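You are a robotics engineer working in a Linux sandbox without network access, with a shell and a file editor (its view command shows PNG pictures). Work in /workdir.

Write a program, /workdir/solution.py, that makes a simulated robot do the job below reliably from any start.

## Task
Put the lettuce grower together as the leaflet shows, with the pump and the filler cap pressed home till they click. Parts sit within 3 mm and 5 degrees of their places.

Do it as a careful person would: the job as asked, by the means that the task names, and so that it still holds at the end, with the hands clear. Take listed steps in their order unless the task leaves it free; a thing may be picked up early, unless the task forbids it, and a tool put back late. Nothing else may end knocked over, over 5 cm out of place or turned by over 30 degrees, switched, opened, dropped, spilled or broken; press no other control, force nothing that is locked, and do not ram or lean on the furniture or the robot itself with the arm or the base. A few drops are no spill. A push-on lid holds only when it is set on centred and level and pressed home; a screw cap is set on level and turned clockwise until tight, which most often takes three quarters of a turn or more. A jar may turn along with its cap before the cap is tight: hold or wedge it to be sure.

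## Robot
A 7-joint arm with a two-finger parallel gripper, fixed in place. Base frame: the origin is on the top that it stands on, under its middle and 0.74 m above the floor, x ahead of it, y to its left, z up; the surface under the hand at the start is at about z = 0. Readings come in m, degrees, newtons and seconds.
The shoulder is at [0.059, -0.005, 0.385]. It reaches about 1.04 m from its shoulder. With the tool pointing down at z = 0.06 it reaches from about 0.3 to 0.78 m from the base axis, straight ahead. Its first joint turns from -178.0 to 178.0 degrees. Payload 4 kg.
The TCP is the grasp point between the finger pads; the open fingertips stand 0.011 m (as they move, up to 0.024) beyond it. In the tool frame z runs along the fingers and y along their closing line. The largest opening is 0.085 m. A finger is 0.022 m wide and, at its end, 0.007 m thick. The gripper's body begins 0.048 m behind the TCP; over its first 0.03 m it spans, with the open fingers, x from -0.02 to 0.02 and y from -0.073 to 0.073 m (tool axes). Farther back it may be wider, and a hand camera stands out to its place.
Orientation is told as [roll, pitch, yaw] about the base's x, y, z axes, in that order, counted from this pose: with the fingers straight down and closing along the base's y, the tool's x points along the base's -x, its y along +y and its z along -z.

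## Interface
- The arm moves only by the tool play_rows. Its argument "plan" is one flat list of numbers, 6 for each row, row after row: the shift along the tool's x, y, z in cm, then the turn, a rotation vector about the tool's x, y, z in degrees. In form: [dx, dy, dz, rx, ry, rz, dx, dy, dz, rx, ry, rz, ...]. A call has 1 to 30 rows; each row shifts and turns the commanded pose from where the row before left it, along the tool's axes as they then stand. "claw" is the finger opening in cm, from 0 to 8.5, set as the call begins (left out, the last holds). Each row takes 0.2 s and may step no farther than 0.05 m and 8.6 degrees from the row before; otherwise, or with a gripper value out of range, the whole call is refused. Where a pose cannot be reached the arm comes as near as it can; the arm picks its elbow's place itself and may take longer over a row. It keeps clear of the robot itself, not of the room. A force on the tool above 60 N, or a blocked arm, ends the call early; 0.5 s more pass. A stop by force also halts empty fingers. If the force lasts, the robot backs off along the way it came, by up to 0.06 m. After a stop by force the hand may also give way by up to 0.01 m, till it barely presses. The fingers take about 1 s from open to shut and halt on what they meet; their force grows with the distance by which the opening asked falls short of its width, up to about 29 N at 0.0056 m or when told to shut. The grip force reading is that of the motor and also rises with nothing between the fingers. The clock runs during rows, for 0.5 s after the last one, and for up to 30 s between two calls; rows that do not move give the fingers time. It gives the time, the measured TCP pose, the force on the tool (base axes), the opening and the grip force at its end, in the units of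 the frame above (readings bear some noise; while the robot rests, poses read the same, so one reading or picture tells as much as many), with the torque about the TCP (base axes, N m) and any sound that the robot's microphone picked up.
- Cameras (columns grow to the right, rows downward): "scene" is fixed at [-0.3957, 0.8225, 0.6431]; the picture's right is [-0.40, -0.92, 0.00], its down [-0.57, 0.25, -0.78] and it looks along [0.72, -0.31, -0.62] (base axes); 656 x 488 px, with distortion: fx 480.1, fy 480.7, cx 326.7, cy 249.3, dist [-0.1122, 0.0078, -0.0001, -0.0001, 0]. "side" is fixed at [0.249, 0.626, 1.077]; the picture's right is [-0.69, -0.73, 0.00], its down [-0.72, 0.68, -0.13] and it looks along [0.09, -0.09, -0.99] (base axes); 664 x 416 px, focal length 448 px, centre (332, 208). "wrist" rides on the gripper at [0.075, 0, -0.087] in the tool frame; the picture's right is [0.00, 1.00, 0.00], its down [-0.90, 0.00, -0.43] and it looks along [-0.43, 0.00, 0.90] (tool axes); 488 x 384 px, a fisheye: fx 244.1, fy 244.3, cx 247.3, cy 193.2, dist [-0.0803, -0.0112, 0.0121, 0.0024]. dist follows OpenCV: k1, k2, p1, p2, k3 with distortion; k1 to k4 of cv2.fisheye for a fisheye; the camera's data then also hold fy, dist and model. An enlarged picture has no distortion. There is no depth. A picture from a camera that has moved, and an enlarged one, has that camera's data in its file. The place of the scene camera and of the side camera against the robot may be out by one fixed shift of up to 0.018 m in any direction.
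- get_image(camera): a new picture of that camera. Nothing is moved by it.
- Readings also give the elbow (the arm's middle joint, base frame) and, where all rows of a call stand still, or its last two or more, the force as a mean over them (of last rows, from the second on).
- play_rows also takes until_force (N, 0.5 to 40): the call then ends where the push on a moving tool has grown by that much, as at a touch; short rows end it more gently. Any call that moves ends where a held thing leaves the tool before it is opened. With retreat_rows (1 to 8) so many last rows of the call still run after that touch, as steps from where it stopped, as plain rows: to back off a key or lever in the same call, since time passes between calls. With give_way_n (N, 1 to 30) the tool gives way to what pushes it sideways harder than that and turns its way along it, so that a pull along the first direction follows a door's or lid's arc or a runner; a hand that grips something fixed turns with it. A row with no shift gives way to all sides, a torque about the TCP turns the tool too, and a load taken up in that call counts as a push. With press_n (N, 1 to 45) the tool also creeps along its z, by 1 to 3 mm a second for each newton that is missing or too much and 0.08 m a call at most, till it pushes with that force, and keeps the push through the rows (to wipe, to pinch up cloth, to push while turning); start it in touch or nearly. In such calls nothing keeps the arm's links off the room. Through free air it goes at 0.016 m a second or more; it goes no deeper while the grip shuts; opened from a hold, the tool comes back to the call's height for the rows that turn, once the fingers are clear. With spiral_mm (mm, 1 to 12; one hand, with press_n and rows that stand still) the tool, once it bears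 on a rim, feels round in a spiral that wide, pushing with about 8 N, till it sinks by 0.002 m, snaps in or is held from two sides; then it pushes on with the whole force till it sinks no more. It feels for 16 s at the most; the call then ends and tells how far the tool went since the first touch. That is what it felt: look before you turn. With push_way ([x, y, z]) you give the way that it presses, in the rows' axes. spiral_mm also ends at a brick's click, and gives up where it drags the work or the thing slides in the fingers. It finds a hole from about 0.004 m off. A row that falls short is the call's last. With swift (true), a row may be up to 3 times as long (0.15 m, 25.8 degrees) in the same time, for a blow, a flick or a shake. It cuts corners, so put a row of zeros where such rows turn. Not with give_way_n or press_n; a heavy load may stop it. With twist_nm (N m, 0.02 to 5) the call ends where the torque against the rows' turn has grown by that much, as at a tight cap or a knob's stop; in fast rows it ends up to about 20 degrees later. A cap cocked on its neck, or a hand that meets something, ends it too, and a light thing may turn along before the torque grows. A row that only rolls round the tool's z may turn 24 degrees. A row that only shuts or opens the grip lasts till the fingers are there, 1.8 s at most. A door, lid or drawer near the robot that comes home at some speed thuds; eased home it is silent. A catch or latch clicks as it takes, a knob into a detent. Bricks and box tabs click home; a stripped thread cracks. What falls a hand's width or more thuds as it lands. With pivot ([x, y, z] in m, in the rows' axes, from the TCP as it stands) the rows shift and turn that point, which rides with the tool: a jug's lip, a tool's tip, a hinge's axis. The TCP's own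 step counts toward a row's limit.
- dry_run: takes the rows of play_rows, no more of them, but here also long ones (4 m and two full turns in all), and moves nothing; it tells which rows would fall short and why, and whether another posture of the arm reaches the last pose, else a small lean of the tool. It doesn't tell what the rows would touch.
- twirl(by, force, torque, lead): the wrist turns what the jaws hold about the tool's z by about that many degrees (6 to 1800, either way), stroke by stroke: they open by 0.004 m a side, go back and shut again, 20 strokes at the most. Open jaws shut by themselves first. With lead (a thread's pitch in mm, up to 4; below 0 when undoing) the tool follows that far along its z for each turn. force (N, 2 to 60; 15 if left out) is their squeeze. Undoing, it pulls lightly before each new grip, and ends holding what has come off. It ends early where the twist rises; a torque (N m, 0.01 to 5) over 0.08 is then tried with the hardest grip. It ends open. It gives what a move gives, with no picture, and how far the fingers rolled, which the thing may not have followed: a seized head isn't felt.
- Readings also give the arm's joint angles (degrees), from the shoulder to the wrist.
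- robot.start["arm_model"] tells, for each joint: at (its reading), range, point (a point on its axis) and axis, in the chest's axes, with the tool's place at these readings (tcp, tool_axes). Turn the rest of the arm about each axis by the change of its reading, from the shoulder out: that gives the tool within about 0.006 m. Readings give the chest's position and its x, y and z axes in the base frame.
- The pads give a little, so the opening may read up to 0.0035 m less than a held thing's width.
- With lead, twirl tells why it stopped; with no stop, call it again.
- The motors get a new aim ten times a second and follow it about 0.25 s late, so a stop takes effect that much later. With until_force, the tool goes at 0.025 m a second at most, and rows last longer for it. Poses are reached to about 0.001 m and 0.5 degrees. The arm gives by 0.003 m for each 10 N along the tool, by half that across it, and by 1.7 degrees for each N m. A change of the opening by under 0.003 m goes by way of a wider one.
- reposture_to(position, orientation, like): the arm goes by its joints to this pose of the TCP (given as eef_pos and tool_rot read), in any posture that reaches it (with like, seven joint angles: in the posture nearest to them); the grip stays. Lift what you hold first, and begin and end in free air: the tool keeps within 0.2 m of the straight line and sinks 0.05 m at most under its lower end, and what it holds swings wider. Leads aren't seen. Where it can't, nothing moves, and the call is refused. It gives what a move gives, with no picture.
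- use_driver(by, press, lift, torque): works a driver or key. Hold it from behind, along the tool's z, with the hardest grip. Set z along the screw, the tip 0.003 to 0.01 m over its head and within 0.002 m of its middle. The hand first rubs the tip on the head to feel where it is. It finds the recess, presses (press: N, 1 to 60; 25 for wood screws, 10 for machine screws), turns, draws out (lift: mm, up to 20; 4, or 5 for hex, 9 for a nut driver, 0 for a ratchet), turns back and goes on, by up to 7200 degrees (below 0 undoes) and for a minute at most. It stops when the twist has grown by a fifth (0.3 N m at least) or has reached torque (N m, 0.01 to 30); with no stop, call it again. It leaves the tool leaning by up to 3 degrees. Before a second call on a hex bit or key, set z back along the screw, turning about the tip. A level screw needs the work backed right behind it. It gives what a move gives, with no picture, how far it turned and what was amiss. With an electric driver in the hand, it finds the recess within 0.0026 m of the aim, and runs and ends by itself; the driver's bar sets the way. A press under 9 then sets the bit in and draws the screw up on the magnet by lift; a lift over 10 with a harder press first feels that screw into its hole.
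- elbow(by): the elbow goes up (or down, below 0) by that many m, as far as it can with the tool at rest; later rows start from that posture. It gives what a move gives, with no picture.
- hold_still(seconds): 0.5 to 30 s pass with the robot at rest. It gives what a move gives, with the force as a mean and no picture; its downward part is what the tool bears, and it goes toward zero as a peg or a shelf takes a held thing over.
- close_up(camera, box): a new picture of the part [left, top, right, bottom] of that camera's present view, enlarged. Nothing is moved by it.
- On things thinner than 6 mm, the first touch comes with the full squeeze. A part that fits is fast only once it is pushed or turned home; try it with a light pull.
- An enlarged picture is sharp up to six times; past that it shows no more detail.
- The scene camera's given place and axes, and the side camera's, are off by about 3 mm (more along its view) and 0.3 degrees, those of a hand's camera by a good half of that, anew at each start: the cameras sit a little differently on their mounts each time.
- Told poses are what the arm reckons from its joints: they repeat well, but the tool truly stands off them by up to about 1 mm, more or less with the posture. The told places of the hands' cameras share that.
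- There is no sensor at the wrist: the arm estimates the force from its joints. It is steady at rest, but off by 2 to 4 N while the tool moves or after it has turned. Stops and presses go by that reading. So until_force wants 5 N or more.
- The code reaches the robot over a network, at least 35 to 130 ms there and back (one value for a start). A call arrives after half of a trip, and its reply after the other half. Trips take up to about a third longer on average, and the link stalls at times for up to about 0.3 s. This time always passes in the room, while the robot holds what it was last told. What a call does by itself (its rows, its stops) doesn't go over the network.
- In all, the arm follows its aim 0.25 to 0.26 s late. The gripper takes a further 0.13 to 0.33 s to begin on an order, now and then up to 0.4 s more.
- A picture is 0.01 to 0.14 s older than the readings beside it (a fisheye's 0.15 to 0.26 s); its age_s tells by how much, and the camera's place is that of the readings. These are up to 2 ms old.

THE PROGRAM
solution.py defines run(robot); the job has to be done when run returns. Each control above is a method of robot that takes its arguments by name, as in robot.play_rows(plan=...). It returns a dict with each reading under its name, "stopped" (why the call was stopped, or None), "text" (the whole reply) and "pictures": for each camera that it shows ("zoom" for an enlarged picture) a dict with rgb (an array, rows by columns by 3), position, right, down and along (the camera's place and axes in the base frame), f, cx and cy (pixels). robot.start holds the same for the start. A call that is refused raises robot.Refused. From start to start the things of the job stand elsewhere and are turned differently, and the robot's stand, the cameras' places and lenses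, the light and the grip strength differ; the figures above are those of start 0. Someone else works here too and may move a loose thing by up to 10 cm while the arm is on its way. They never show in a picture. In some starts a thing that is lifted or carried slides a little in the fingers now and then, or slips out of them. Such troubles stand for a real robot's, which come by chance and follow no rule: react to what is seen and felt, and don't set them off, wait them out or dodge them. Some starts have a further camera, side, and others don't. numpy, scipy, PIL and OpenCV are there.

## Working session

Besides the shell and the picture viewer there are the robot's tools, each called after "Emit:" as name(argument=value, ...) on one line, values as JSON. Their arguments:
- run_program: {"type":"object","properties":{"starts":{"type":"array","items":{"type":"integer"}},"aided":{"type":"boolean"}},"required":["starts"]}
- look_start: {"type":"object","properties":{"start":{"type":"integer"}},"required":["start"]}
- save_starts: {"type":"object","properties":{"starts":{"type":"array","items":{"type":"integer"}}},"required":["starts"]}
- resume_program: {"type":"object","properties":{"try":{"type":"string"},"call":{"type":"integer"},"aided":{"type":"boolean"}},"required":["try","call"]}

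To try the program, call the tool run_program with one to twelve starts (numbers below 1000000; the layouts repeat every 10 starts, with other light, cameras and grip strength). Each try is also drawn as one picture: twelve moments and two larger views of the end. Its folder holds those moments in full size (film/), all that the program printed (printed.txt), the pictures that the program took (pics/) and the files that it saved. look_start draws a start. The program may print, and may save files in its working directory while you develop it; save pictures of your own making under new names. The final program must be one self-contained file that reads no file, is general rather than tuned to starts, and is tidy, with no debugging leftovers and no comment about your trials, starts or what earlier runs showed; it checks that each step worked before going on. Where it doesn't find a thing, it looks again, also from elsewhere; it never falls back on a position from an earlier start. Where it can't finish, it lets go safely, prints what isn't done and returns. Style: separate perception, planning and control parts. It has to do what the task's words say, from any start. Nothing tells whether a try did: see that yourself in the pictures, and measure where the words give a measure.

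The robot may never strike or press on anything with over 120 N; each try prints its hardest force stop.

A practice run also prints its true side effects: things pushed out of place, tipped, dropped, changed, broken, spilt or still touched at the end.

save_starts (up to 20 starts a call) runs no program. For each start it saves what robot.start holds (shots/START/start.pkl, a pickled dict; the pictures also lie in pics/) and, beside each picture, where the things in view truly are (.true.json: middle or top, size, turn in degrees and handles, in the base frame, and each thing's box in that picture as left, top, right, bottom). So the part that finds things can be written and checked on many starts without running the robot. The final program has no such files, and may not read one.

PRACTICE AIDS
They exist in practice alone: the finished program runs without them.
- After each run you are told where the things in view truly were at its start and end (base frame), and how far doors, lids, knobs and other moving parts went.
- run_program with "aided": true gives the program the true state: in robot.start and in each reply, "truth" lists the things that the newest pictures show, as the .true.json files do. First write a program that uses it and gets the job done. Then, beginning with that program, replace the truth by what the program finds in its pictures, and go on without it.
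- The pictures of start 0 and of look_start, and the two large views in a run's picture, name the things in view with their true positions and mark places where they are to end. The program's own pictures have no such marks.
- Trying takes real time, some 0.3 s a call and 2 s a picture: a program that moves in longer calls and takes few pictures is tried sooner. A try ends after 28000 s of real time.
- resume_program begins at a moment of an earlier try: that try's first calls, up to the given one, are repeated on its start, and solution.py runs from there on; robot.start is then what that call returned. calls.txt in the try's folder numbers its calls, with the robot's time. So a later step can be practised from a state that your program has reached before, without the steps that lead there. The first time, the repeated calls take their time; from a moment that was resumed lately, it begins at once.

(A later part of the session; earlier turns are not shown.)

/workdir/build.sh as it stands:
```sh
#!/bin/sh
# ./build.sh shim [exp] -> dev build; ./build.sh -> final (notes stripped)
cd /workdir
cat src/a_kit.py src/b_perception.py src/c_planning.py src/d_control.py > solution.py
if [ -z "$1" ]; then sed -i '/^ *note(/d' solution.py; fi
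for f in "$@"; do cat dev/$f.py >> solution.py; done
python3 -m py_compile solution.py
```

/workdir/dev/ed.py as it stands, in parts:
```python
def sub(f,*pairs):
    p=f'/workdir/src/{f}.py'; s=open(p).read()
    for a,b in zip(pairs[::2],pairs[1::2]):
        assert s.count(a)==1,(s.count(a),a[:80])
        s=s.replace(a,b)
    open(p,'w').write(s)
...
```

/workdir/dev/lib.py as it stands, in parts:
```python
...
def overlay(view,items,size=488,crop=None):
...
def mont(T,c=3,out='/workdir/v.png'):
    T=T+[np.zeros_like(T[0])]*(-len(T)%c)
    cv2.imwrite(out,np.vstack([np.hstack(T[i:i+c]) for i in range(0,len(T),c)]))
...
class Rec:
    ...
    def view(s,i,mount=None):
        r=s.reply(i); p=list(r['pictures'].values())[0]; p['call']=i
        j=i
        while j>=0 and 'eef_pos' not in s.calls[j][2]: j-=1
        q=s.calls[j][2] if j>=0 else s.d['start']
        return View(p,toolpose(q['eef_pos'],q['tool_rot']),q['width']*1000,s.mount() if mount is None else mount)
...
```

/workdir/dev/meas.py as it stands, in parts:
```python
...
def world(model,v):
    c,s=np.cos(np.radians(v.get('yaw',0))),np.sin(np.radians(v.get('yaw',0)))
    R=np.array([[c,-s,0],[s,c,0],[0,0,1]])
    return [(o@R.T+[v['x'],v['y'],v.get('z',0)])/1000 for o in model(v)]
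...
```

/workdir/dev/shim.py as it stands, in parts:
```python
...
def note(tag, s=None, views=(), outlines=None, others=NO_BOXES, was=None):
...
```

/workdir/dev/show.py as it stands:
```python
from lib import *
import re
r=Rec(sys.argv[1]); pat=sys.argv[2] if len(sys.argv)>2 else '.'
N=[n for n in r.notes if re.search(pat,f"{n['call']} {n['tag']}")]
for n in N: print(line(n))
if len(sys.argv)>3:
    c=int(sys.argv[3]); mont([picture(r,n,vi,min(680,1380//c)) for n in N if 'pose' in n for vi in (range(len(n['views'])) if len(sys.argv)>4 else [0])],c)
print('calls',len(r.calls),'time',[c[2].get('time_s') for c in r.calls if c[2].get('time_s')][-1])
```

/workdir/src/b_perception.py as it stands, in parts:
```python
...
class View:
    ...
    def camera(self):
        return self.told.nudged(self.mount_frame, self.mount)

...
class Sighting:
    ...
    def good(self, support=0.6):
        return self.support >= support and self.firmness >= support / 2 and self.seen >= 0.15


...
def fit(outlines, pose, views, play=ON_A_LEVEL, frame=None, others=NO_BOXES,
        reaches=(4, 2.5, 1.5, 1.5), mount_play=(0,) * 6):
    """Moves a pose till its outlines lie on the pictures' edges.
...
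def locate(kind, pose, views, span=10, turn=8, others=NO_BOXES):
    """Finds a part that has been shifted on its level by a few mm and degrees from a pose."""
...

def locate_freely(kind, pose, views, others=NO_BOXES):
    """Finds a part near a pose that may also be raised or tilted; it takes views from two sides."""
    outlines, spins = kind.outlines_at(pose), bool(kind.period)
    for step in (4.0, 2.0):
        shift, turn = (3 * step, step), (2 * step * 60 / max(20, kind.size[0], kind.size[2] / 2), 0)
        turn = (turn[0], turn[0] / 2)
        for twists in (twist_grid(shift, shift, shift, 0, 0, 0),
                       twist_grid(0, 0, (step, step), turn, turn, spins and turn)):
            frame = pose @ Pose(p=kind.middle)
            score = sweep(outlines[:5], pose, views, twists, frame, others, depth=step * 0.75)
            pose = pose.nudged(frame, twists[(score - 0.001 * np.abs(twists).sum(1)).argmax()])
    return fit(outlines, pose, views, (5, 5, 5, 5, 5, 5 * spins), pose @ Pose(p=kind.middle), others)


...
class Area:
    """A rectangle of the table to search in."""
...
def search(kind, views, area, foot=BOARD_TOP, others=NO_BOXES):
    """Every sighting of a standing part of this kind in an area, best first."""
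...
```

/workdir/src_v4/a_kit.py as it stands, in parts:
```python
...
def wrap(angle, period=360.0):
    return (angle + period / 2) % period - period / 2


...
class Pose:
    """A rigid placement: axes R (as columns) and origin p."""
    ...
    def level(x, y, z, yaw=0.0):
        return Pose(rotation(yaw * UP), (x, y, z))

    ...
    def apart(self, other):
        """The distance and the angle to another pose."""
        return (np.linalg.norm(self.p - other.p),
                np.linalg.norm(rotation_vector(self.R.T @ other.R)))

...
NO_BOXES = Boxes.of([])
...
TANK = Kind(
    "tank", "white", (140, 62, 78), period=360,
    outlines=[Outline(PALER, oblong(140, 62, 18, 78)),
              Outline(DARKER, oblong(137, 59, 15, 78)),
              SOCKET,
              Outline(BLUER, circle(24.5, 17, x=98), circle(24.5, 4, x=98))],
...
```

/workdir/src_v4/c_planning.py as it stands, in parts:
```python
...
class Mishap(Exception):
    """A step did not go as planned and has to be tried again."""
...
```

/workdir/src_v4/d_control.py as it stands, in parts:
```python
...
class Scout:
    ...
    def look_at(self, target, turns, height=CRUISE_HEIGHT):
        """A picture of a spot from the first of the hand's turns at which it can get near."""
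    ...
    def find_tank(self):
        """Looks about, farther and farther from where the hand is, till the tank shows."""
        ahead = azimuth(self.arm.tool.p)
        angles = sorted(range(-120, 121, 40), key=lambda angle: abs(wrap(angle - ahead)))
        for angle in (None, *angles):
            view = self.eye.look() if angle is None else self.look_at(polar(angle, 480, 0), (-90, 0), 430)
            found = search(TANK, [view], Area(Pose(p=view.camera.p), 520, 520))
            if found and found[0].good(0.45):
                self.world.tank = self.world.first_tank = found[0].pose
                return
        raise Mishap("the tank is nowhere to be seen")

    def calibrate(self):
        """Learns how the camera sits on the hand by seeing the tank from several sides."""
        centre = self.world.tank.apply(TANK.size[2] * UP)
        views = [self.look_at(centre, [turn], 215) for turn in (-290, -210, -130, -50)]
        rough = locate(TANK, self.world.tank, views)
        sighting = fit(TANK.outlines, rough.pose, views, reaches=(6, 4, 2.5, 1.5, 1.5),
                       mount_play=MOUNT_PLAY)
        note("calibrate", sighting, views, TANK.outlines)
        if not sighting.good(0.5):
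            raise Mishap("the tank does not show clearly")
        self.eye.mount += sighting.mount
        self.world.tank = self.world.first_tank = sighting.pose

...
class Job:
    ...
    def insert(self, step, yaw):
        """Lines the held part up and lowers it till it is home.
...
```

```bash
cd /workdir/dev && python3 show.py 055_start9100 '^([0-9]|[123][0-9]) ' | cut -c1-200; cat lib.py | head -80; cat t_survey.py
```

```text
  11 survey basket     s0.87 f0.90 v0.84 err [ 1.6  0.  -0.5] y0.0 tilt 0.0/0
  11 survey basket     s0.78 f0.76 v0.84 err [ 1.2 -0.1 -0.5] y0.0 tilt 0.0/0
  11 survey basket     s0.88 f0.82 v0.82 err [ 1.5  0.5 -0.5] y0.0 tilt 0.0/0
  11 survey pod        s0.96 f0.98 v0.81 err [1.1 0.3 0. ] y0.0 tilt 0.0/0
  11 survey pod        s0.91 f0.97 v0.79 err [ 1.3 -0.   0. ] y0.0 tilt 0.0/0
  11 survey pod        s0.80 f0.89 v0.78 err [ 1.8 -0.3  0. ] y0.0 tilt 0.0/0
  11 survey dome       s0.40 f0.33 v0.84 err [-491.6 -191.1    0. ] y0.0 tilt 0.0/0
  11 survey dome       s0.35 f0.27 v0.92 err [-181.4 -103.7    0. ] y0.0 tilt 0.0/0
  11 survey dome       s0.30 f0.22 v0.83 err [-429.1  -99.8    0. ] y0.0 tilt 0.0/0
  11 survey post       s0.34 f0.32 v0.87 err [-477.9 -375.2    0. ] y41.7 tilt 0.0/0
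  19 calibrate         s0.79 f0.66 v0.97 at [323.  408.3  12. ] y0.1 m [ 1.97 -0.56 -1.65  0.    0.    0.  ]
  19 survey basket     s0.84 f0.90 v0.84 err [ 0.8  1.3 -0.5] y0.0 tilt 0.0/0
  19 survey basket     s0.82 f0.80 v0.84 err [ 0.9  1.3 -0.5] y0.0 tilt 0.0/0
  19 survey basket     s0.84 f0.80 v0.82 err [ 1.1  1.5 -0.5] y0.0 tilt 0.0/0
  19 survey pod        s0.91 f0.91 v0.81 err [0.8 1.9 0. ] y0.0 tilt 0.0/0
  19 survey pod        s0.85 f0.90 v0.79 err [0.3 1.6 0. ] y0.0 tilt 0.0/0
  19 survey pod        s0.80 f0.89 v0.78 err [0.6 1.4 0. ] y0.0 tilt 0.0/0
  19 survey dome       s0.32 f0.25 v0.84 err [-493.5 -192.6    0. ] y0.0 tilt 0.0/0
  19 survey dome       s0.30 f0.21 v0.83 err [-430.3  -98.7    0. ] y0.0 tilt 0.0/0
  19 survey post       s0.32 f0.30 v0.85 err [-572.7 -256.6    0. ] y44.1 tilt 0.0/0
  27 guess pump        s0.94 f0.88 v0.52 err [ -0.2   1.4 -12. ] y0.0 tilt 180.0/0
  31 found pump        s1.00 f1.00 v0.80 err [  0.5   0.6 -12. ] y0.0 tilt 180.0/0
  31 mishap: no grip on the pump is free and within reach
  37 guess pump        s0.95 f0.89 v0.70 err [  0.6   0.8 -12. ] y0.0 tilt 180.0/0
calls 94 time 237.3
import sys,pickle,time,json
src=''.join(open(f'/workdir/src/{n}.py').read() for n in('a_kit','b_perception','c_planning','d_control'))
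import os,tempfile
_d=tempfile.mkdtemp(); open(_d+'/sol_mod.py','w').write(src); sys.path.insert(0,_d)
from sol_mod import *
import sol_mod as S
np.set_printoptions(precision=1,suppress=True,linewidth=160)
def toolpose(pos,rot): return Pose(Rotation.from_euler('xyz',rot,degrees=True).as_matrix()@FINGERS_DOWN,np.array(pos)*1000)
def oldview(p,mount): return View(p,toolpose(*p['tool'][:2]),p['tool'][2]*1000,mount)
def overlay(view,items,size=488,crop=None):
    im=np.ascontiguousarray(np.asarray(view.picture['rgb'])[...,::-1]); im=np.clip((im/255.)**0.7*255,0,255).astype(np.uint8)
    x0,y0,w=0,0,max(im.shape[:2])
    if crop is not None:
        c=view.project(crop[0]); w=2*crop[1]*view.focal/np.linalg.norm(crop[0]-view.camera.p); x0,y0=c[0]-w/2,c[1]-w/2
    k=size/w
    im=cv2.warpAffine(im,np.array([[k,0,-x0*k],[0,k,-y0*k]]),(size,size),flags=cv2.INTER_CUBIC)
    for it in items:
        outs,pose=it[:2]; others=it[2] if len(it)>2 else NO_BOXES
        for o in outs:
            sp,n,_=silhouette(o,pose,view,others)
            if len(sp)<3: continue
            off,g=find_edges(view,sp,n,o.cue,1.5)
            ok=np.abs(np.nan_to_num(off,nan=99))<np.maximum(1,0.55*np.linalg.norm(g,axis=1))
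            for u,gd in zip((view.project(sp)-[x0,y0])*k,ok): cv2.circle(im,tuple(int(round(t)) for t in u),1 if size>300 else 0,(255,255,0) if gd else (255,0,255),-1)
    return im
def mont(T,c=3,out='/workdir/v.png'):
    T=T+[np.zeros_like(T[0])]*(-len(T)%c)
    cv2.imwrite(out,np.vstack([np.hstack(T[i:i+c]) for i in range(0,len(T),c)]))
def label(im,t): cv2.putText(im,t,(3,14),0,0.45,(0,255,255)); return im
def fmt(s): return f'({s.pose.p[0]:.1f},{s.pose.p[1]:.1f},{s.pose.p[2]:.1f} y{s.pose.yaw:.1f}) s{s.support:.2f} f{s.firmness:.2f} v{s.seen:.2f}'
NAMES={'tank':'grower tank','pump':'water pump','deck':'grow deck','filler cap':'filler cap','basket':'net basket','pod':'seed pod','dome':'clear dome','post':'lamp post','hood':'lamp hood'}
CENTRE={'tank':(0,13,39),'pump':(0,0,24),'deck':(0,0,15),'filler cap':(0,0,8),'basket':(0,0,27.5),'pod':(0,0,31),'dome':(0,0,19),'post':(0,0,110),'hood':(0,31,12.3)}
KINDS={k.name:k for k in KIT}
class Rec:
    def __init__(s,run):
        import glob
        s.dir=sorted(glob.glob(f'/workdir/runs/{run}*'))[0]; s.d=pickle.load(open(s.dir+'/rec.pkl','rb')); s.calls=s.d['calls']; s.notes=s.d['notes']
    def reply(s,i):
        r=dict(s.calls[i][2] if i is not None else s.d['start'])
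        if r.get('pictures'): r['pictures']={k:{**p,'rgb':cv2.imdecode(p['rgb'],1)} for k,p in r['pictures'].items()}
        return r
    def view(s,i,mount=None):
        r=s.reply(i); p=list(r['pictures'].values())[0]; p['call']=i
        j=i
        while j>=0 and 'eef_pos' not in s.calls[j][2]: j-=1
        q=s.calls[j][2] if j>=0 else s.d['start']
        return View(p,toolpose(q['eef_pos'],q['tool_rot']),q['width']*1000,s.mount() if mount is None else mount)
    def mount(s): return [n['mount'] for n in s.notes if 'mount' in n][-1].copy()
    def views(s,n): return [s.view(v[0],n['mount']+n['dmount']) for v in n['views']]
def kind_of(tag): return next((k for k in NAMES if tag.endswith(k)),None)
def true_err(name,pose,truth):
    c=pose.apply(CENTRE[name]); L=[t for t in truth or [] if t['name']==NAMES[name]]
    if not L: return None
    t=min(L,key=lambda t:np.linalg.norm(np.array(t['centre'])*1000-c))
    return c-np.array(t['centre'])*1000,wrap(pose.yaw-t['yaw'],KINDS[name].period) if KINDS[name].period else 0,t['tilt']
def line(n):
    if 'text' in n: return f"{n['call']:4d} {n['tag']}: {n['text']}"
    P=Pose(*n['pose']); o=f"{n['call']:4d} {n['tag']:17s} s{n['q'][0]:.2f} f{n['q'][1]:.2f} v{n['q'][2]:.2f}"
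    k=kind_of(n['tag']); e=true_err(k,P,n['truth']) if k else None
    o+=f" err {e[0]} y{e[1]:.1f} tilt {P.tilt:.1f}/{e[2]}" if e else f" at {P.p} y{P.yaw:.1f}"
    if n['was']: o+=f" d {P.p-n['was'][1]}"
    if n['dmount'].any(): o+=f" m {np.array2string(n['dmount'],precision=2)}"
    return o
def picture(r,n,vi=0,size=340):
    v=r.views(n)[vi]; outs=[Outline(c,p) for c,p in n['outlines']]; P=Pose(*n['pose'])
    pts=P.apply(np.vstack([o.points for o in outs])); R=np.ptp(pts,axis=0).max()
    crop=(pts.mean(0),R*0.9) if v.fisheye and R<100 else None
    return label(overlay(v,[(outs,P,Boxes(*n['others']))],size,crop),f"{n['call']} {n['tag']} {n['q'][0]:.2f}")
def world_of(n):
    s=n['snap']; P=lambda p:p and Pose(*p); w=World(); w.tank,w.first_tank=P(s['tank']),P(s.get('first',s['tank']))
    w.parts=[Part(KINDS[k],P(a),None if st is None else w.steps[st]) for k,a,st,*h in s['parts']]
    w.held=next((p for p,q in zip(w.parts,s['parts']) if q[3]),None); w.in_hand=P(s['in_hand']); return w
S.note=lambda *a,**k:None
from lib import *
import glob,os
from multiprocessing import Pool
PL={'deck':[(234,-40)],'hood':[(415,-45)],'pump':[(105,-140)],'filler cap':[(25,-140)],'basket':[(-200,55),(-280,55),(-360,55)],'pod':[(-195,-35),(-275,-35),(-355,-35)],'dome':[(-80,-145),(-165,-145),(-250,-145)],'post':[(-365,-145)]}
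def one(run):
    r=Rec(run); N=[n for n in r.notes if n['tag'].startswith('survey')]
    if not N: return ''
    n=N[-1]; w=World(); w.tank=w.first_tank=Pose(*n['snap']['tank']); V=r.views(n); o=run
    if w.first_tank is None: return ''
    sc=Scout.__new__(Scout); sc.world=w; notes=[]
    orig=S.search; allf={}
    def spy(kind,*a,**k):
        F=orig(kind,*a,**k); allf[kind]=F; return F
    S.search=spy; sc.recognise(V); S.search=orig
    for k,F in allf.items():
        true=lambda s: min(np.hypot(*((w.first_tank.inverse()@s.pose).p[:2]-p)) for p in PL[k.name])<12
        got=[p for p in w.parts if p.kind is k]; ok=sum(true(p) for p in got)==KIT[k]
        T=[s for s in F if true(s)]; X=[s for s in F if not true(s) and plausible(k,s,V,STAND+w.solids(*got),0.25)]
        o+=f" {k.name[:4]}{'' if ok else '!!!'} {min([s.support for s in T],default=0):.2f}/{max([s.support for s in X],default=0):.2f}"
    return o
runs=[os.path.basename(os.path.dirname(p)) for p in sorted(glob.glob('/workdir/runs/*/rec.pkl'))]
runs=[r for r in runs if r[:3]>=sys.argv[1]]
seen={}
for r in runs: seen[r.split('_')[1]]=r
with Pool(os.cpu_count()) as p:
    for o in p.map(one,list(seen.values())): print(o)
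```

```bash
cd /workdir/dev; cat > t_flip.py <<'E'
from lib import *
import glob,os
from multiprocessing import Pool
def one(run):
    r=Rec(run); N=[n for n in r.notes if n['tag']=='calibrate']
    if not N: return ''
    n=N[0]; P=Pose(*n['pose']); P=Pose.level(*P.p,180)
    pics=[i for i,c in enumerate(r.calls[:n['call']]) if c[0]=='get_image']
    z=np.zeros(6)
    cal=[r.view(i,z) for i in pics[-4:]]; tour=[r.view(i,z) for i in pics[-8:-4]]; first=[r.view(pics[-9],z)]
    o=f'{run:16s} n{len(pics)-8}'
    for V in (first,tour,cal):
        a,b=[locate(TANK,P@Pose.level(0,0,0,f),V) for f in (0,180)]
        o+=f' | {a.support:.2f}/{b.support:.2f} w{a.weight:.2f}/{b.weight:.2f} v{a.seen:.2f}'
    return o
runs=[os.path.basename(os.path.dirname(p)) for p in sorted(glob.glob('/workdir/runs/*/rec.pkl'))]
runs=[r for r in runs if r[:3]>=sys.argv[1]]
seen={}
for r in runs:
    seen.setdefault(r.split('_')[1],r)
with Pool(os.cpu_count()) as p:
    for o in p.map(one,list(seen.values())):
        if o: print(o)
E
nproc; python3 t_flip.py 020 2>&1 | tail -50
python3 - <<'E'
from lib import *
r=Rec('055_start9100'); n=[n for n in r.notes if n['tag']=='calibrate'][0]
pics=[i for i,c in enumerate(r.calls[:n['call']]) if c[0]=='get_image']; print(pics)
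P=Pose(*n['pose'])
mont([overlay(r.view(pics[0],np.zeros(6)),[(TANK.outlines,P@Pose.level(0,0,0,f))],600) for f in (0,180)],2)
E
```

```text
2
020_start21      n1 | 0.81/0.62 w1.13/0.90 v0.88 | 0.63/0.50 w0.91/0.71 v0.77 | 0.52/0.46 w0.71/0.62 v0.99
020_start24      n1 | 0.79/0.69 w1.16/1.02 v0.80 | 0.62/0.49 w0.89/0.70 v0.78 | 0.65/0.55 w0.95/0.75 v0.99
020_start25      n2 | 0.70/0.60 w1.02/0.87 v1.00 | 0.58/0.46 w0.86/0.67 v0.78 | 0.57/0.51 w0.81/0.69 v0.99
020_start29      n1 | 0.51/0.43 w0.75/0.63 v1.00 | 0.47/0.38 w0.71/0.54 v0.91 | 0.74/0.64 w1.11/0.90 v0.97
021_start26      n1 | 0.64/0.52 w0.95/0.71 v0.91 | 0.60/0.48 w0.85/0.68 v0.78 | 0.62/0.55 w0.90/0.77 v0.99
021_start27      n1 | 0.77/0.66 w1.09/0.87 v1.00 | 0.55/0.46 w0.82/0.66 v0.78 | 0.38/0.26 w0.56/0.40 v0.98
021_start28      n1 | 0.52/0.42 w0.75/0.60 v0.88 | 0.45/0.36 w0.64/0.51 v0.79 | 0.39/0.37 w0.56/0.52 v0.99
021_start30      n1 | 0.51/0.43 w0.75/0.64 v0.98 | 0.43/0.35 w0.64/0.51 v0.90 | 0.30/0.27 w0.45/0.39 v0.97
024_start22      n4 | 0.52/0.44 w0.77/0.63 v1.00 | 0.46/0.35 w0.68/0.52 v0.89 | 0.43/0.36 w0.63/0.51 v0.97
027_start31      n1 | 0.65/0.52 w0.89/0.72 v0.66 | 0.54/0.43 w0.80/0.63 v0.77 | 0.38/0.31 w0.52/0.39 v0.99
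027_start32      n1 | 0.55/0.43 w0.57/0.48 v0.46 | 0.43/0.37 w0.65/0.54 v0.88 | 0.48/0.41 w0.70/0.54 v0.97
029_start33      n1 | 0.73/0.61 w0.88/0.83 v0.58 | 0.52/0.42 w0.74/0.60 v0.78 | 0.39/0.41 w0.57/0.57 v0.99
030_start34      n1 | 0.89/0.76 w1.30/1.10 v0.68 | 0.52/0.41 w0.73/0.61 v0.78 | 0.44/0.38 w0.64/0.52 v0.99
030_start39      n1 | 0.76/0.66 w1.08/0.91 v1.00 | 0.76/0.68 w1.11/0.97 v0.90 | 0.79/0.66 w1.16/0.89 v0.97
030_start40      n1 | 0.75/0.64 w1.03/0.88 v1.00 | 0.66/0.55 w0.99/0.81 v0.90 | 0.75/0.63 w1.10/0.87 v0.97
031_start41      n1 | 0.70/0.61 w1.01/0.89 v1.00 | 0.65/0.51 w0.91/0.73 v0.79 | 0.72/0.64 w1.05/0.91 v0.99
031_start42      n1 | 0.60/0.48 w0.88/0.68 v0.82 | 0.52/0.41 w0.76/0.60 v0.91 | 0.34/0.30 w0.49/0.41 v0.97
031_start43      n1 | 0.84/0.68 w1.20/0.94 v0.77 | 0.65/0.49 w0.93/0.71 v0.78 | 0.71/0.62 w1.04/0.89 v0.99
031_start49      n1 | 0.62/0.53 w0.87/0.75 v1.00 | 0.51/0.44 w0.75/0.64 v0.90 | 0.34/0.29 w0.47/0.41 v0.97
044_start50      n1 | 0.68/0.57 w1.01/0.82 v1.00 | 0.67/0.55 w0.99/0.79 v0.89 | 0.47/0.41 w0.68/0.60 v0.97
044_start51      n1 | 0.85/0.64 w1.23/0.86 v0.97 | 0.53/0.43 w0.79/0.63 v0.78 | 0.45/0.40 w0.65/0.57 v0.99
044_start52      n1 | 0.56/0.50 w0.82/0.75 v0.87 | 0.64/0.53 w0.96/0.77 v0.89 | 0.59/0.50 w0.87/0.72 v0.97
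044_start53      n2 | 0.54/0.43 w0.79/0.62 v1.00 | 0.57/0.44 w0.83/0.65 v0.78 | 0.35/0.29 w0.47/0.38 v0.99
048_start64      n1 | 0.63/0.46 w0.90/0.64 v0.91 | 0.49/0.40 w0.73/0.58 v0.78 | 0.47/0.41 w0.67/0.59 v0.99
048_start65      n5 | 0.53/0.43 w0.79/0.63 v0.99 | 0.47/0.39 w0.69/0.56 v0.78 | 0.41/0.35 w0.59/0.49 v0.99
048_start66      n1 | 0.78/0.69 w1.02/0.93 v0.62 | 0.62/0.50 w0.89/0.70 v0.78 | 0.89/0.78 w1.33/1.10 v0.99
048_start67      n1 | 0.60/0.47 w0.87/0.69 v0.95 | 0.51/0.40 w0.75/0.58 v0.78 | 0.70/0.59 w1.05/0.82 v0.99
048_start68      n2 | 0.72/0.60 w1.04/0.89 v1.00 | 0.56/0.43 w0.82/0.62 v0.79 | 0.64/0.56 w0.92/0.81 v0.99
048_start69      n2 | 0.46/0.41 w0.67/0.60 v1.00 | 0.51/0.39 w0.73/0.57 v0.90 | 0.65/0.56 w0.97/0.80 v0.97
048_start70      n1 | 0.53/0.50 w0.76/0.71 v1.00 | 0.54/0.46 w0.79/0.66 v0.89 | 0.66/0.53 w0.95/0.71 v0.97
048_start71      n1 | 0.69/0.55 w0.99/0.80 v1.00 | 0.55/0.43 w0.81/0.62 v0.78 | 0.40/0.33 w0.57/0.42 v0.99
048_start72      n1 | 0.65/0.50 w0.80/0.71 v0.60 | 0.55/0.44 w0.82/0.65 v0.91 | 0.37/0.33 w0.54/0.46 v0.97
048_start73      n1 | 0.67/0.60 w0.96/0.82 v0.75 | 0.55/0.44 w0.80/0.63 v0.79 | 0.50/0.43 w0.73/0.64 v0.99
048_start74      n1 | 0.49/0.49 w0.62/0.56 v0.60 | 0.51/0.40 w0.73/0.57 v0.78 | 0.38/0.34 w0.56/0.48 v0.99
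048_start75      n5 | 0.61/0.52 w0.89/0.76 v1.00 | 0.51/0.41 w0.75/0.60 v0.77 | 0.47/0.42 w0.67/0.60 v0.99
051_start76      n1 | 0.58/0.48 w0.83/0.71 v0.80 | 0.60/0.48 w0.88/0.70 v0.77 | 0.45/0.38 w0.62/0.50 v0.99
051_start79      n1 | 0.55/0.43 w0.80/0.63 v1.00 | 0.54/0.44 w0.80/0.63 v0.90 | 0.45/0.36 w0.67/0.49 v0.97
055_start9100    n1 | 0.53/0.50 w0.74/0.74 v0.94 | 0.61/0.52 w0.90/0.76 v0.87 | 0.49/0.41 w0.70/0.54 v0.97
[0, 2, 4, 8, 10, 12, 14, 16, 18]
```

View /workdir/v.png

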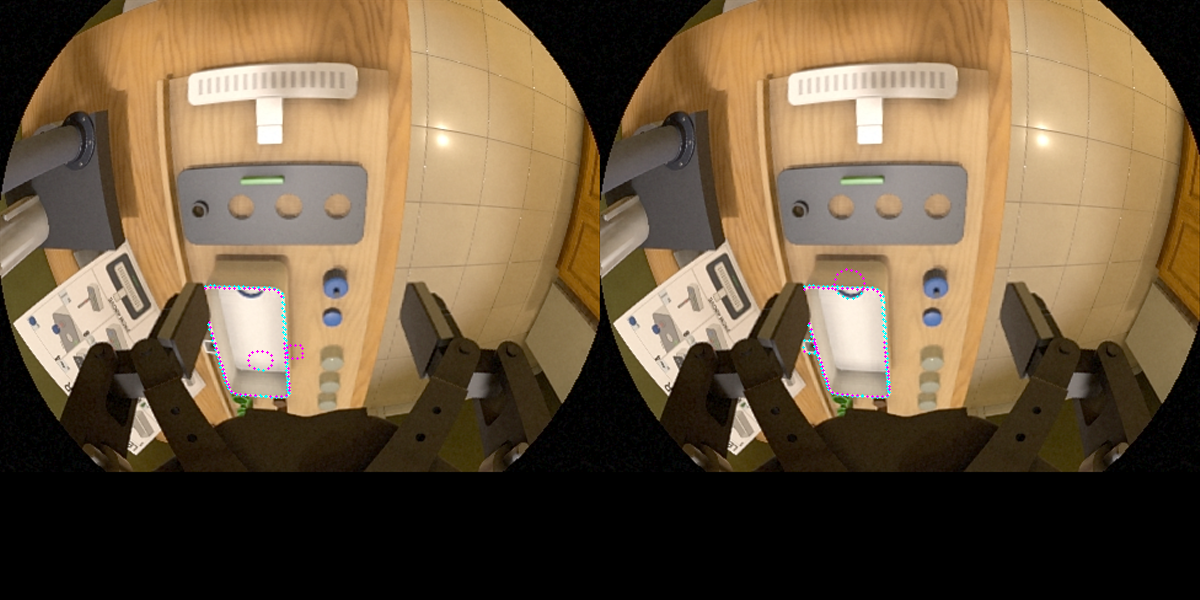

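```bash
cd /workdir/dev && cat > t_flip.py <<'E'
from lib import *
import glob,os
from multiprocessing import Pool
def marks(s,V): return fit(TANK.outlines[2:],s.pose,V,play=(2,2,0,0,0,1)).support
def one(run):
    r=Rec(run); N=[n for n in r.notes if n['tag']=='calibrate']
    if not N: return ''
    n=N[0]; P=Pose(*n['pose']); P=Pose.level(*P.p,180)
    pics=[i for i,c in enumerate(r.calls[:n['call']]) if c[0]=='get_image']
    z=np.zeros(6)
    cal=[r.view(i,z) for i in pics[-4:]]; tour=[r.view(i,z) for i in pics[-8:-4]]; first=[r.view(pics[-9],z)]
    near=[min(tour,key=lambda v:np.linalg.norm((v.camera.p-P.p)[:2]))]
    o=f'{run:16s}'
    for V in (first,near,first+near,tour,cal):
        a,b=[locate(TANK,P@Pose.level(0,0,0,f),V) for f in (0,180)]
        o+=f' | {marks(a,V):.2f}/{marks(b,V):.2f}'
    return o
runs=[os.path.basename(os.path.dirname(p)) for p in sorted(glob.glob('/workdir/runs/*/rec.pkl'))]
runs=[r for r in runs if r[:3]>=sys.argv[1]]
seen={}
for r in runs:
    seen.setdefault(r.split('_')[1],r)
with Pool(os.cpu_count()) as p:
    for o in p.map(one,list(seen.values())):
        if o: print(o)
E
python3 t_flip.py 020 2>&1 | tail -50
```

```text
020_start21      | 0.91/0.00 | 0.88/0.05 | 0.83/0.04 | 0.60/0.04 | 0.58/0.09
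020_start24      | 0.90/0.17 | 0.88/0.11 | 0.75/0.12 | 0.78/0.09 | 0.72/0.07
020_start25      | 0.87/0.17 | 0.94/0.08 | 0.89/0.13 | 0.77/0.06 | 0.65/0.04
020_start29      | 0.50/0.00 | 0.79/0.14 | 0.62/0.08 | 0.57/0.05 | 0.73/0.08
021_start26      | 0.94/0.00 | 0.88/0.08 | 0.78/0.04 | 0.76/0.06 | 0.55/0.08
021_start27      | 1.00/0.19 | 0.88/0.05 | 0.71/0.12 | 0.82/0.08 | 0.44/0.09
021_start28      | 0.74/0.00 | 0.72/0.11 | 0.73/0.06 | 0.57/0.08 | 0.59/0.12
021_start30      | 0.53/0.03 | 0.73/0.00 | 0.52/0.03 | 0.53/0.02 | 0.42/0.08
024_start22      | 0.68/0.09 | 0.82/0.00 | 0.70/0.00 | 0.58/0.01 | 0.52/0.05
027_start31      | 0.89/0.13 | 0.88/0.11 | 0.85/0.07 | 0.75/0.06 | 0.48/0.07
027_start32      | 1.00/0.13 | 0.66/0.08 | 0.55/0.07 | 0.43/0.02 | 0.64/0.06
029_start33      | 1.00/0.16 | 0.78/0.00 | 0.85/0.08 | 0.74/0.06 | 0.58/0.10
030_start34      | 0.81/0.12 | 0.91/0.08 | 0.70/0.07 | 0.71/0.08 | 0.47/0.05
030_start39      | 0.76/0.00 | 0.97/0.11 | 0.67/0.06 | 0.77/0.06 | 0.80/0.08
030_start40      | 0.79/0.11 | 0.91/0.14 | 0.81/0.12 | 0.79/0.05 | 0.77/0.05
031_start41      | 0.78/0.00 | 0.94/0.08 | 0.86/0.04 | 0.78/0.11 | 0.64/0.06
031_start42      | 0.82/0.15 | 0.85/0.06 | 0.55/0.16 | 0.65/0.05 | 0.33/0.06
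031_start43      | 0.78/0.18 | 1.00/0.00 | 0.90/0.12 | 0.82/0.11 | 0.60/0.08
031_start49      | 0.53/0.11 | 0.88/0.11 | 0.48/0.06 | 0.63/0.07 | 0.34/0.06
044_start50      | 0.66/0.00 | 0.94/0.14 | 0.69/0.12 | 0.80/0.05 | 0.48/0.08
044_start51      | 0.87/0.15 | 0.91/0.05 | 0.68/0.09 | 0.60/0.10 | 0.40/0.05
044_start52      | 0.49/0.07 | 0.91/0.08 | 0.63/0.08 | 0.76/0.06 | 0.60/0.08
044_start53      | 0.81/0.00 | 0.91/0.00 | 0.79/0.00 | 0.72/0.07 | 0.45/0.13
048_start64      | 0.73/0.00 | 0.88/0.08 | 0.59/0.08 | 0.71/0.12 | 0.44/0.07
048_start65      | 0.73/0.11 | 0.94/0.00 | 0.79/0.03 | 0.69/0.08 | 0.50/0.08
048_start66      | 0.89/0.25 | 0.81/0.08 | 0.84/0.12 | 0.68/0.09 | 0.76/0.09
048_start67      | 0.89/0.15 | 0.78/0.00 | 0.86/0.09 | 0.68/0.03 | 0.76/0.08
048_start68      | 0.80/0.14 | 0.91/0.00 | 0.82/0.03 | 0.82/0.07 | 0.52/0.08
048_start69      | 0.37/0.00 | 0.91/0.00 | 0.68/0.00 | 0.71/0.01 | 0.68/0.09
048_start70      | 0.30/0.00 | 0.82/0.14 | 0.53/0.07 | 0.65/0.05 | 0.76/0.07
048_start71      | 0.86/0.11 | 0.88/0.00 | 0.67/0.06 | 0.84/0.09 | 0.47/0.04
048_start72      | 1.00/0.12 | 0.94/0.00 | 0.60/0.09 | 0.71/0.02 | 0.32/0.07
048_start73      | 0.76/0.40 | 0.84/0.11 | 0.65/0.12 | 0.77/0.12 | 0.62/0.11
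048_start74      | 0.48/0.00 | 0.91/0.08 | 0.55/0.03 | 0.74/0.04 | 0.42/0.07
048_start75      | 0.63/0.14 | 0.72/0.00 | 0.69/0.12 | 0.59/0.09 | 0.52/0.07
051_start76      | 0.55/0.04 | 0.94/0.16 | 0.65/0.10 | 0.78/0.10 | 0.50/0.04
051_start79      | 0.88/0.11 | 0.88/0.00 | 0.64/0.05 | 0.67/0.02 | 0.59/0.12
055_start9100    | 0.36/0.08 | 0.85/0.00 | 0.64/0.03 | 0.66/0.06 | 0.53/0.06
```

```bash
cd /workdir && grep -n "reposture\|efus" runs/054_start3094/calls.txt | tail -20; tail -50 runs/054_start3094/calls.txt | awk '{printf "%s:%s:%s  ", $1,$2,$4}'
```

```text
44:44 99.4 s reposture_to
302:302 479.6 s reposture_to
304:304 482.1 s reposture_to
308:308 487.9 s reposture_to
297:472.9:play_rows  298:473.0:get_image  299:473.0:close_up  300:474.8:play_rows  301:476.9:play_rows  302:479.6:reposture_to  303:480.4:play_rows  304:482.1:reposture_to  305:482.9:play_rows  306:485.3:play_rows  307:485.4:get_image  308:487.9:reposture_to  309:488.6:play_rows  310:489.8:play_rows  311:489.8:get_image  312:496.0:play_rows  313:496.0:get_image  314:499.2:play_rows  315:499.2:get_image  316:506.1:play_rows  317:506.2:get_image  318:509.4:play_rows  319:509.4:get_image  320:517.0:play_rows  321:517.0:get_image  322:521.0:play_rows  323:521.0:get_image  324:529.6:play_rows  325:531.4:play_rows  326:532.1:play_rows  327:532.1:get_image  328:533.7:play_rows  329:534.9:play_rows  330:536.0:play_rows  331:539.2:play_rows  332:540.0:play_rows  333:540.0:get_image  334:542.2:play_rows  335:548.9:play_rows  336:549.8:play_rows  337:549.9:get_image  338:552.3:play_rows  339:553.5:play_rows  340:554.6:play_rows  341:558.9:play_rows  342:560.1:play_rows  343:561.2:play_rows  344:562.6:play_rows  345:562.6:get_image  346:564.0:play_rows  
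```

```bash
cd /workdir/dev && python3 - <<'E'
from ed import *
sub('b_perception', '''def locate_freely(kind, pose, views, others=NO_BOXES):''', '''def locate_tank(pose, views):
    """Finds the tank near a pose or turned round, which only its socket and pump seat tell apart."""
    sightings = [locate(TANK, pose @ Pose.level(0, 0, 0, flip), views) for flip in (0, 180)]
    return max(sightings, key=lambda sighting: fit(TANK.outlines[2:], sighting.pose, views,
                                                   play=(2, 2, 0, 0, 0, 1)).support)


def locate_freely(kind, pose, views, others=NO_BOXES):''')
sub('d_control', '''                self.world.tank = self.world.first_tank = found[0].pose
                return
''', '''                overhead = self.look_at(found[0].pose.p, (-150, -90))
                self.world.tank = self.world.first_tank = locate_tank(found[0].pose, [view, overhead]).pose
                return
''', '''        rough = locate(TANK, self.world.tank, views)
''', '''        rough = locate_tank(self.world.tank, views)
''', '''        if not sighting.good(0.5):
            raise Mishap("the tank does not show clearly")
''', '''        if not sighting.good(0.5) or sighting.pose.apart(self.world.tank)[1] > 90:
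            raise Mishap("the tank does not show as it did from afar")
''')
E
cat ed.py; cd .. && grep -n "overhead\|locate_tank" src/*.py; awk 'length>110{print FILENAME": "FNR": "length}' src/*.py
```

```text
def sub(f,*pairs):
    p=f'/workdir/src/{f}.py'; s=open(p).read()
    for a,b in zip(pairs[::2],pairs[1::2]):
        assert s.count(a)==1,(s.count(a),a[:80])
        s=s.replace(a,b)
    open(p,'w').write(s)
def block(f,start,end,new):
    p=f'/workdir/src/{f}.py'; s=open(p).read(); assert s.count(start)==1,(s.count(start),start)
    i=s.index(start); j=s.index(end,i+len(start)) if end else len(s)
    open(p,'w').write(s[:i]+new+s[j:])
src/b_perception.py:252:def locate_tank(pose, views):
src/d_control.py:232:                overhead = self.look_at(found[0].pose.p, (-150, -90))
src/d_control.py:233:                self.world.tank = self.world.first_tank = locate_tank(found[0].pose, [view, overhead]).pose
src/d_control.py:241:        rough = locate_tank(self.world.tank, views)
```

```bash
cd /workdir/dev && python3 - <<'E'
from ed import *
sub('d_control', '''                overhead = self.look_at(found[0].pose.p, (-150, -90))
                self.world.tank = self.world.first_tank = locate_tank(found[0].pose, [view, overhead]).pose
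                return
''', '''                overhead = self.look_at(found[0].pose.p, (-150, -90))
                sighting = locate_tank(found[0].pose, [overhead])
                note("overhead tank", sighting, [overhead], TANK.outlines)
                if sighting.good(0.4):
                    self.world.tank = self.world.first_tank = sighting.pose
                    return
''')
E
cat > t_flip2.py <<'E'
from lib import *
import glob,os
from multiprocessing import Pool
def one(run):
    r=Rec(run); N=[n for n in r.notes if n['tag']=='calibrate']
    if not N: return None
    n=N[0]; P=Pose(*n['pose'])
    pics=[i for i,c in enumerate(r.calls[:n['call']]) if c[0]=='get_image']
    z=np.zeros(6)
    cal=[r.view(i,z) for i in pics[-4:]]; tour=[r.view(i,z) for i in pics[-8:-4]]; first=r.view(pics[-9],z)
    near=[min(tour,key=lambda v:np.linalg.norm((v.camera.p-P.p)[:2]))]
    f=search(TANK,[first],Area(Pose(p=first.camera.p),520,520))[0]
    s=locate_tank(f.pose,near); c=locate_tank(s.pose@Pose.level(0,0,0,180),cal)
    return (r.d['start']['eef_pos'][2]*1000,f.pose.apart(P)[0],s.support,s.firmness,s.pose.apart(P)[0],abs(wrap(s.pose.yaw-180)),abs(wrap(c.pose.yaw-180)))
runs=[os.path.basename(os.path.dirname(p)) for p in sorted(glob.glob('/workdir/runs/*/rec.pkl'))]
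seen={}
for r in runs:
    if r[:3]>='020': seen.setdefault(r.split('_')[1],r)
with Pool(2) as p: A=np.array([o for o in p.map(one,list(seen.values())) if o])
np.set_printoptions(precision=2); print(len(A)); print(A.min(0)); print(np.median(A,0)); print(A.max(0))
E
python3 t_flip2.py
```

```text
38
[265.3    0.52   0.48   0.48   0.35   0.     0.  ]
[307.25   2.2    0.58   0.52   2.6    0.13   0.16]
[377.7    4.96   0.77   0.72   5.37   0.48   0.82]
```

```bash
cd /workdir && sed -i 's/if sighting.good(0.4):\n                    self.world.tank/X/' src/d_control.py && python3 - <<'E'
import sys; sys.path.insert(0,'/workdir/dev')
from ed import *
sub('d_control','''                if sighting.good(0.4):
                    self.world.tank''','''                if sighting.good(0.3):
                    self.world.tank''')
E
./build.sh && cp solution.py final_v3.py && awk 'length>110{print FILENAME": "FNR": "length}' solution.py; sed -n '/def find_tank/,/def recognise/p' solution.py
```

```text
    def find_tank(self):
        """Looks about, farther and farther from where the hand is, till the tank shows."""
        ahead = azimuth(self.arm.tool.p)
        angles = sorted(range(-120, 121, 40), key=lambda angle: abs(wrap(angle - ahead)))
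        for angle in (None, *angles):
            view = self.eye.look() if angle is None else self.look_at(polar(angle, 480, 0), (-90, 0), 430)
            found = search(TANK, [view], Area(Pose(p=view.camera.p), 520, 520))
            if found and found[0].good(0.45):
                overhead = self.look_at(found[0].pose.p, (-150, -90))
                sighting = locate_tank(found[0].pose, [overhead])
                if sighting.good(0.3):
                    self.world.tank = self.world.first_tank = sighting.pose
                    return
        raise Mishap("the tank is nowhere to be seen")

    def calibrate(self):
        """Learns how the camera sits on the hand by seeing the tank from several sides."""
        centre = self.world.tank.apply(TANK.size[2] * UP)
        views = [self.look_at(centre, [turn], 215) for turn in (-290, -210, -130, -50)]
        rough = locate_tank(self.world.tank, views)
        sighting = fit(TANK.outlines, rough.pose, views, reaches=(6, 4, 2.5, 1.5, 1.5),
                       mount_play=MOUNT_PLAY)
        if not sighting.good(0.5) or sighting.pose.apart(self.world.tank)[1] > 90:
            raise Mishap("the tank does not show as it did from afar")
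        self.eye.mount += sighting.mount
        self.world.tank = self.world.first_tank = sighting.pose

    def recognise(self, views):
```

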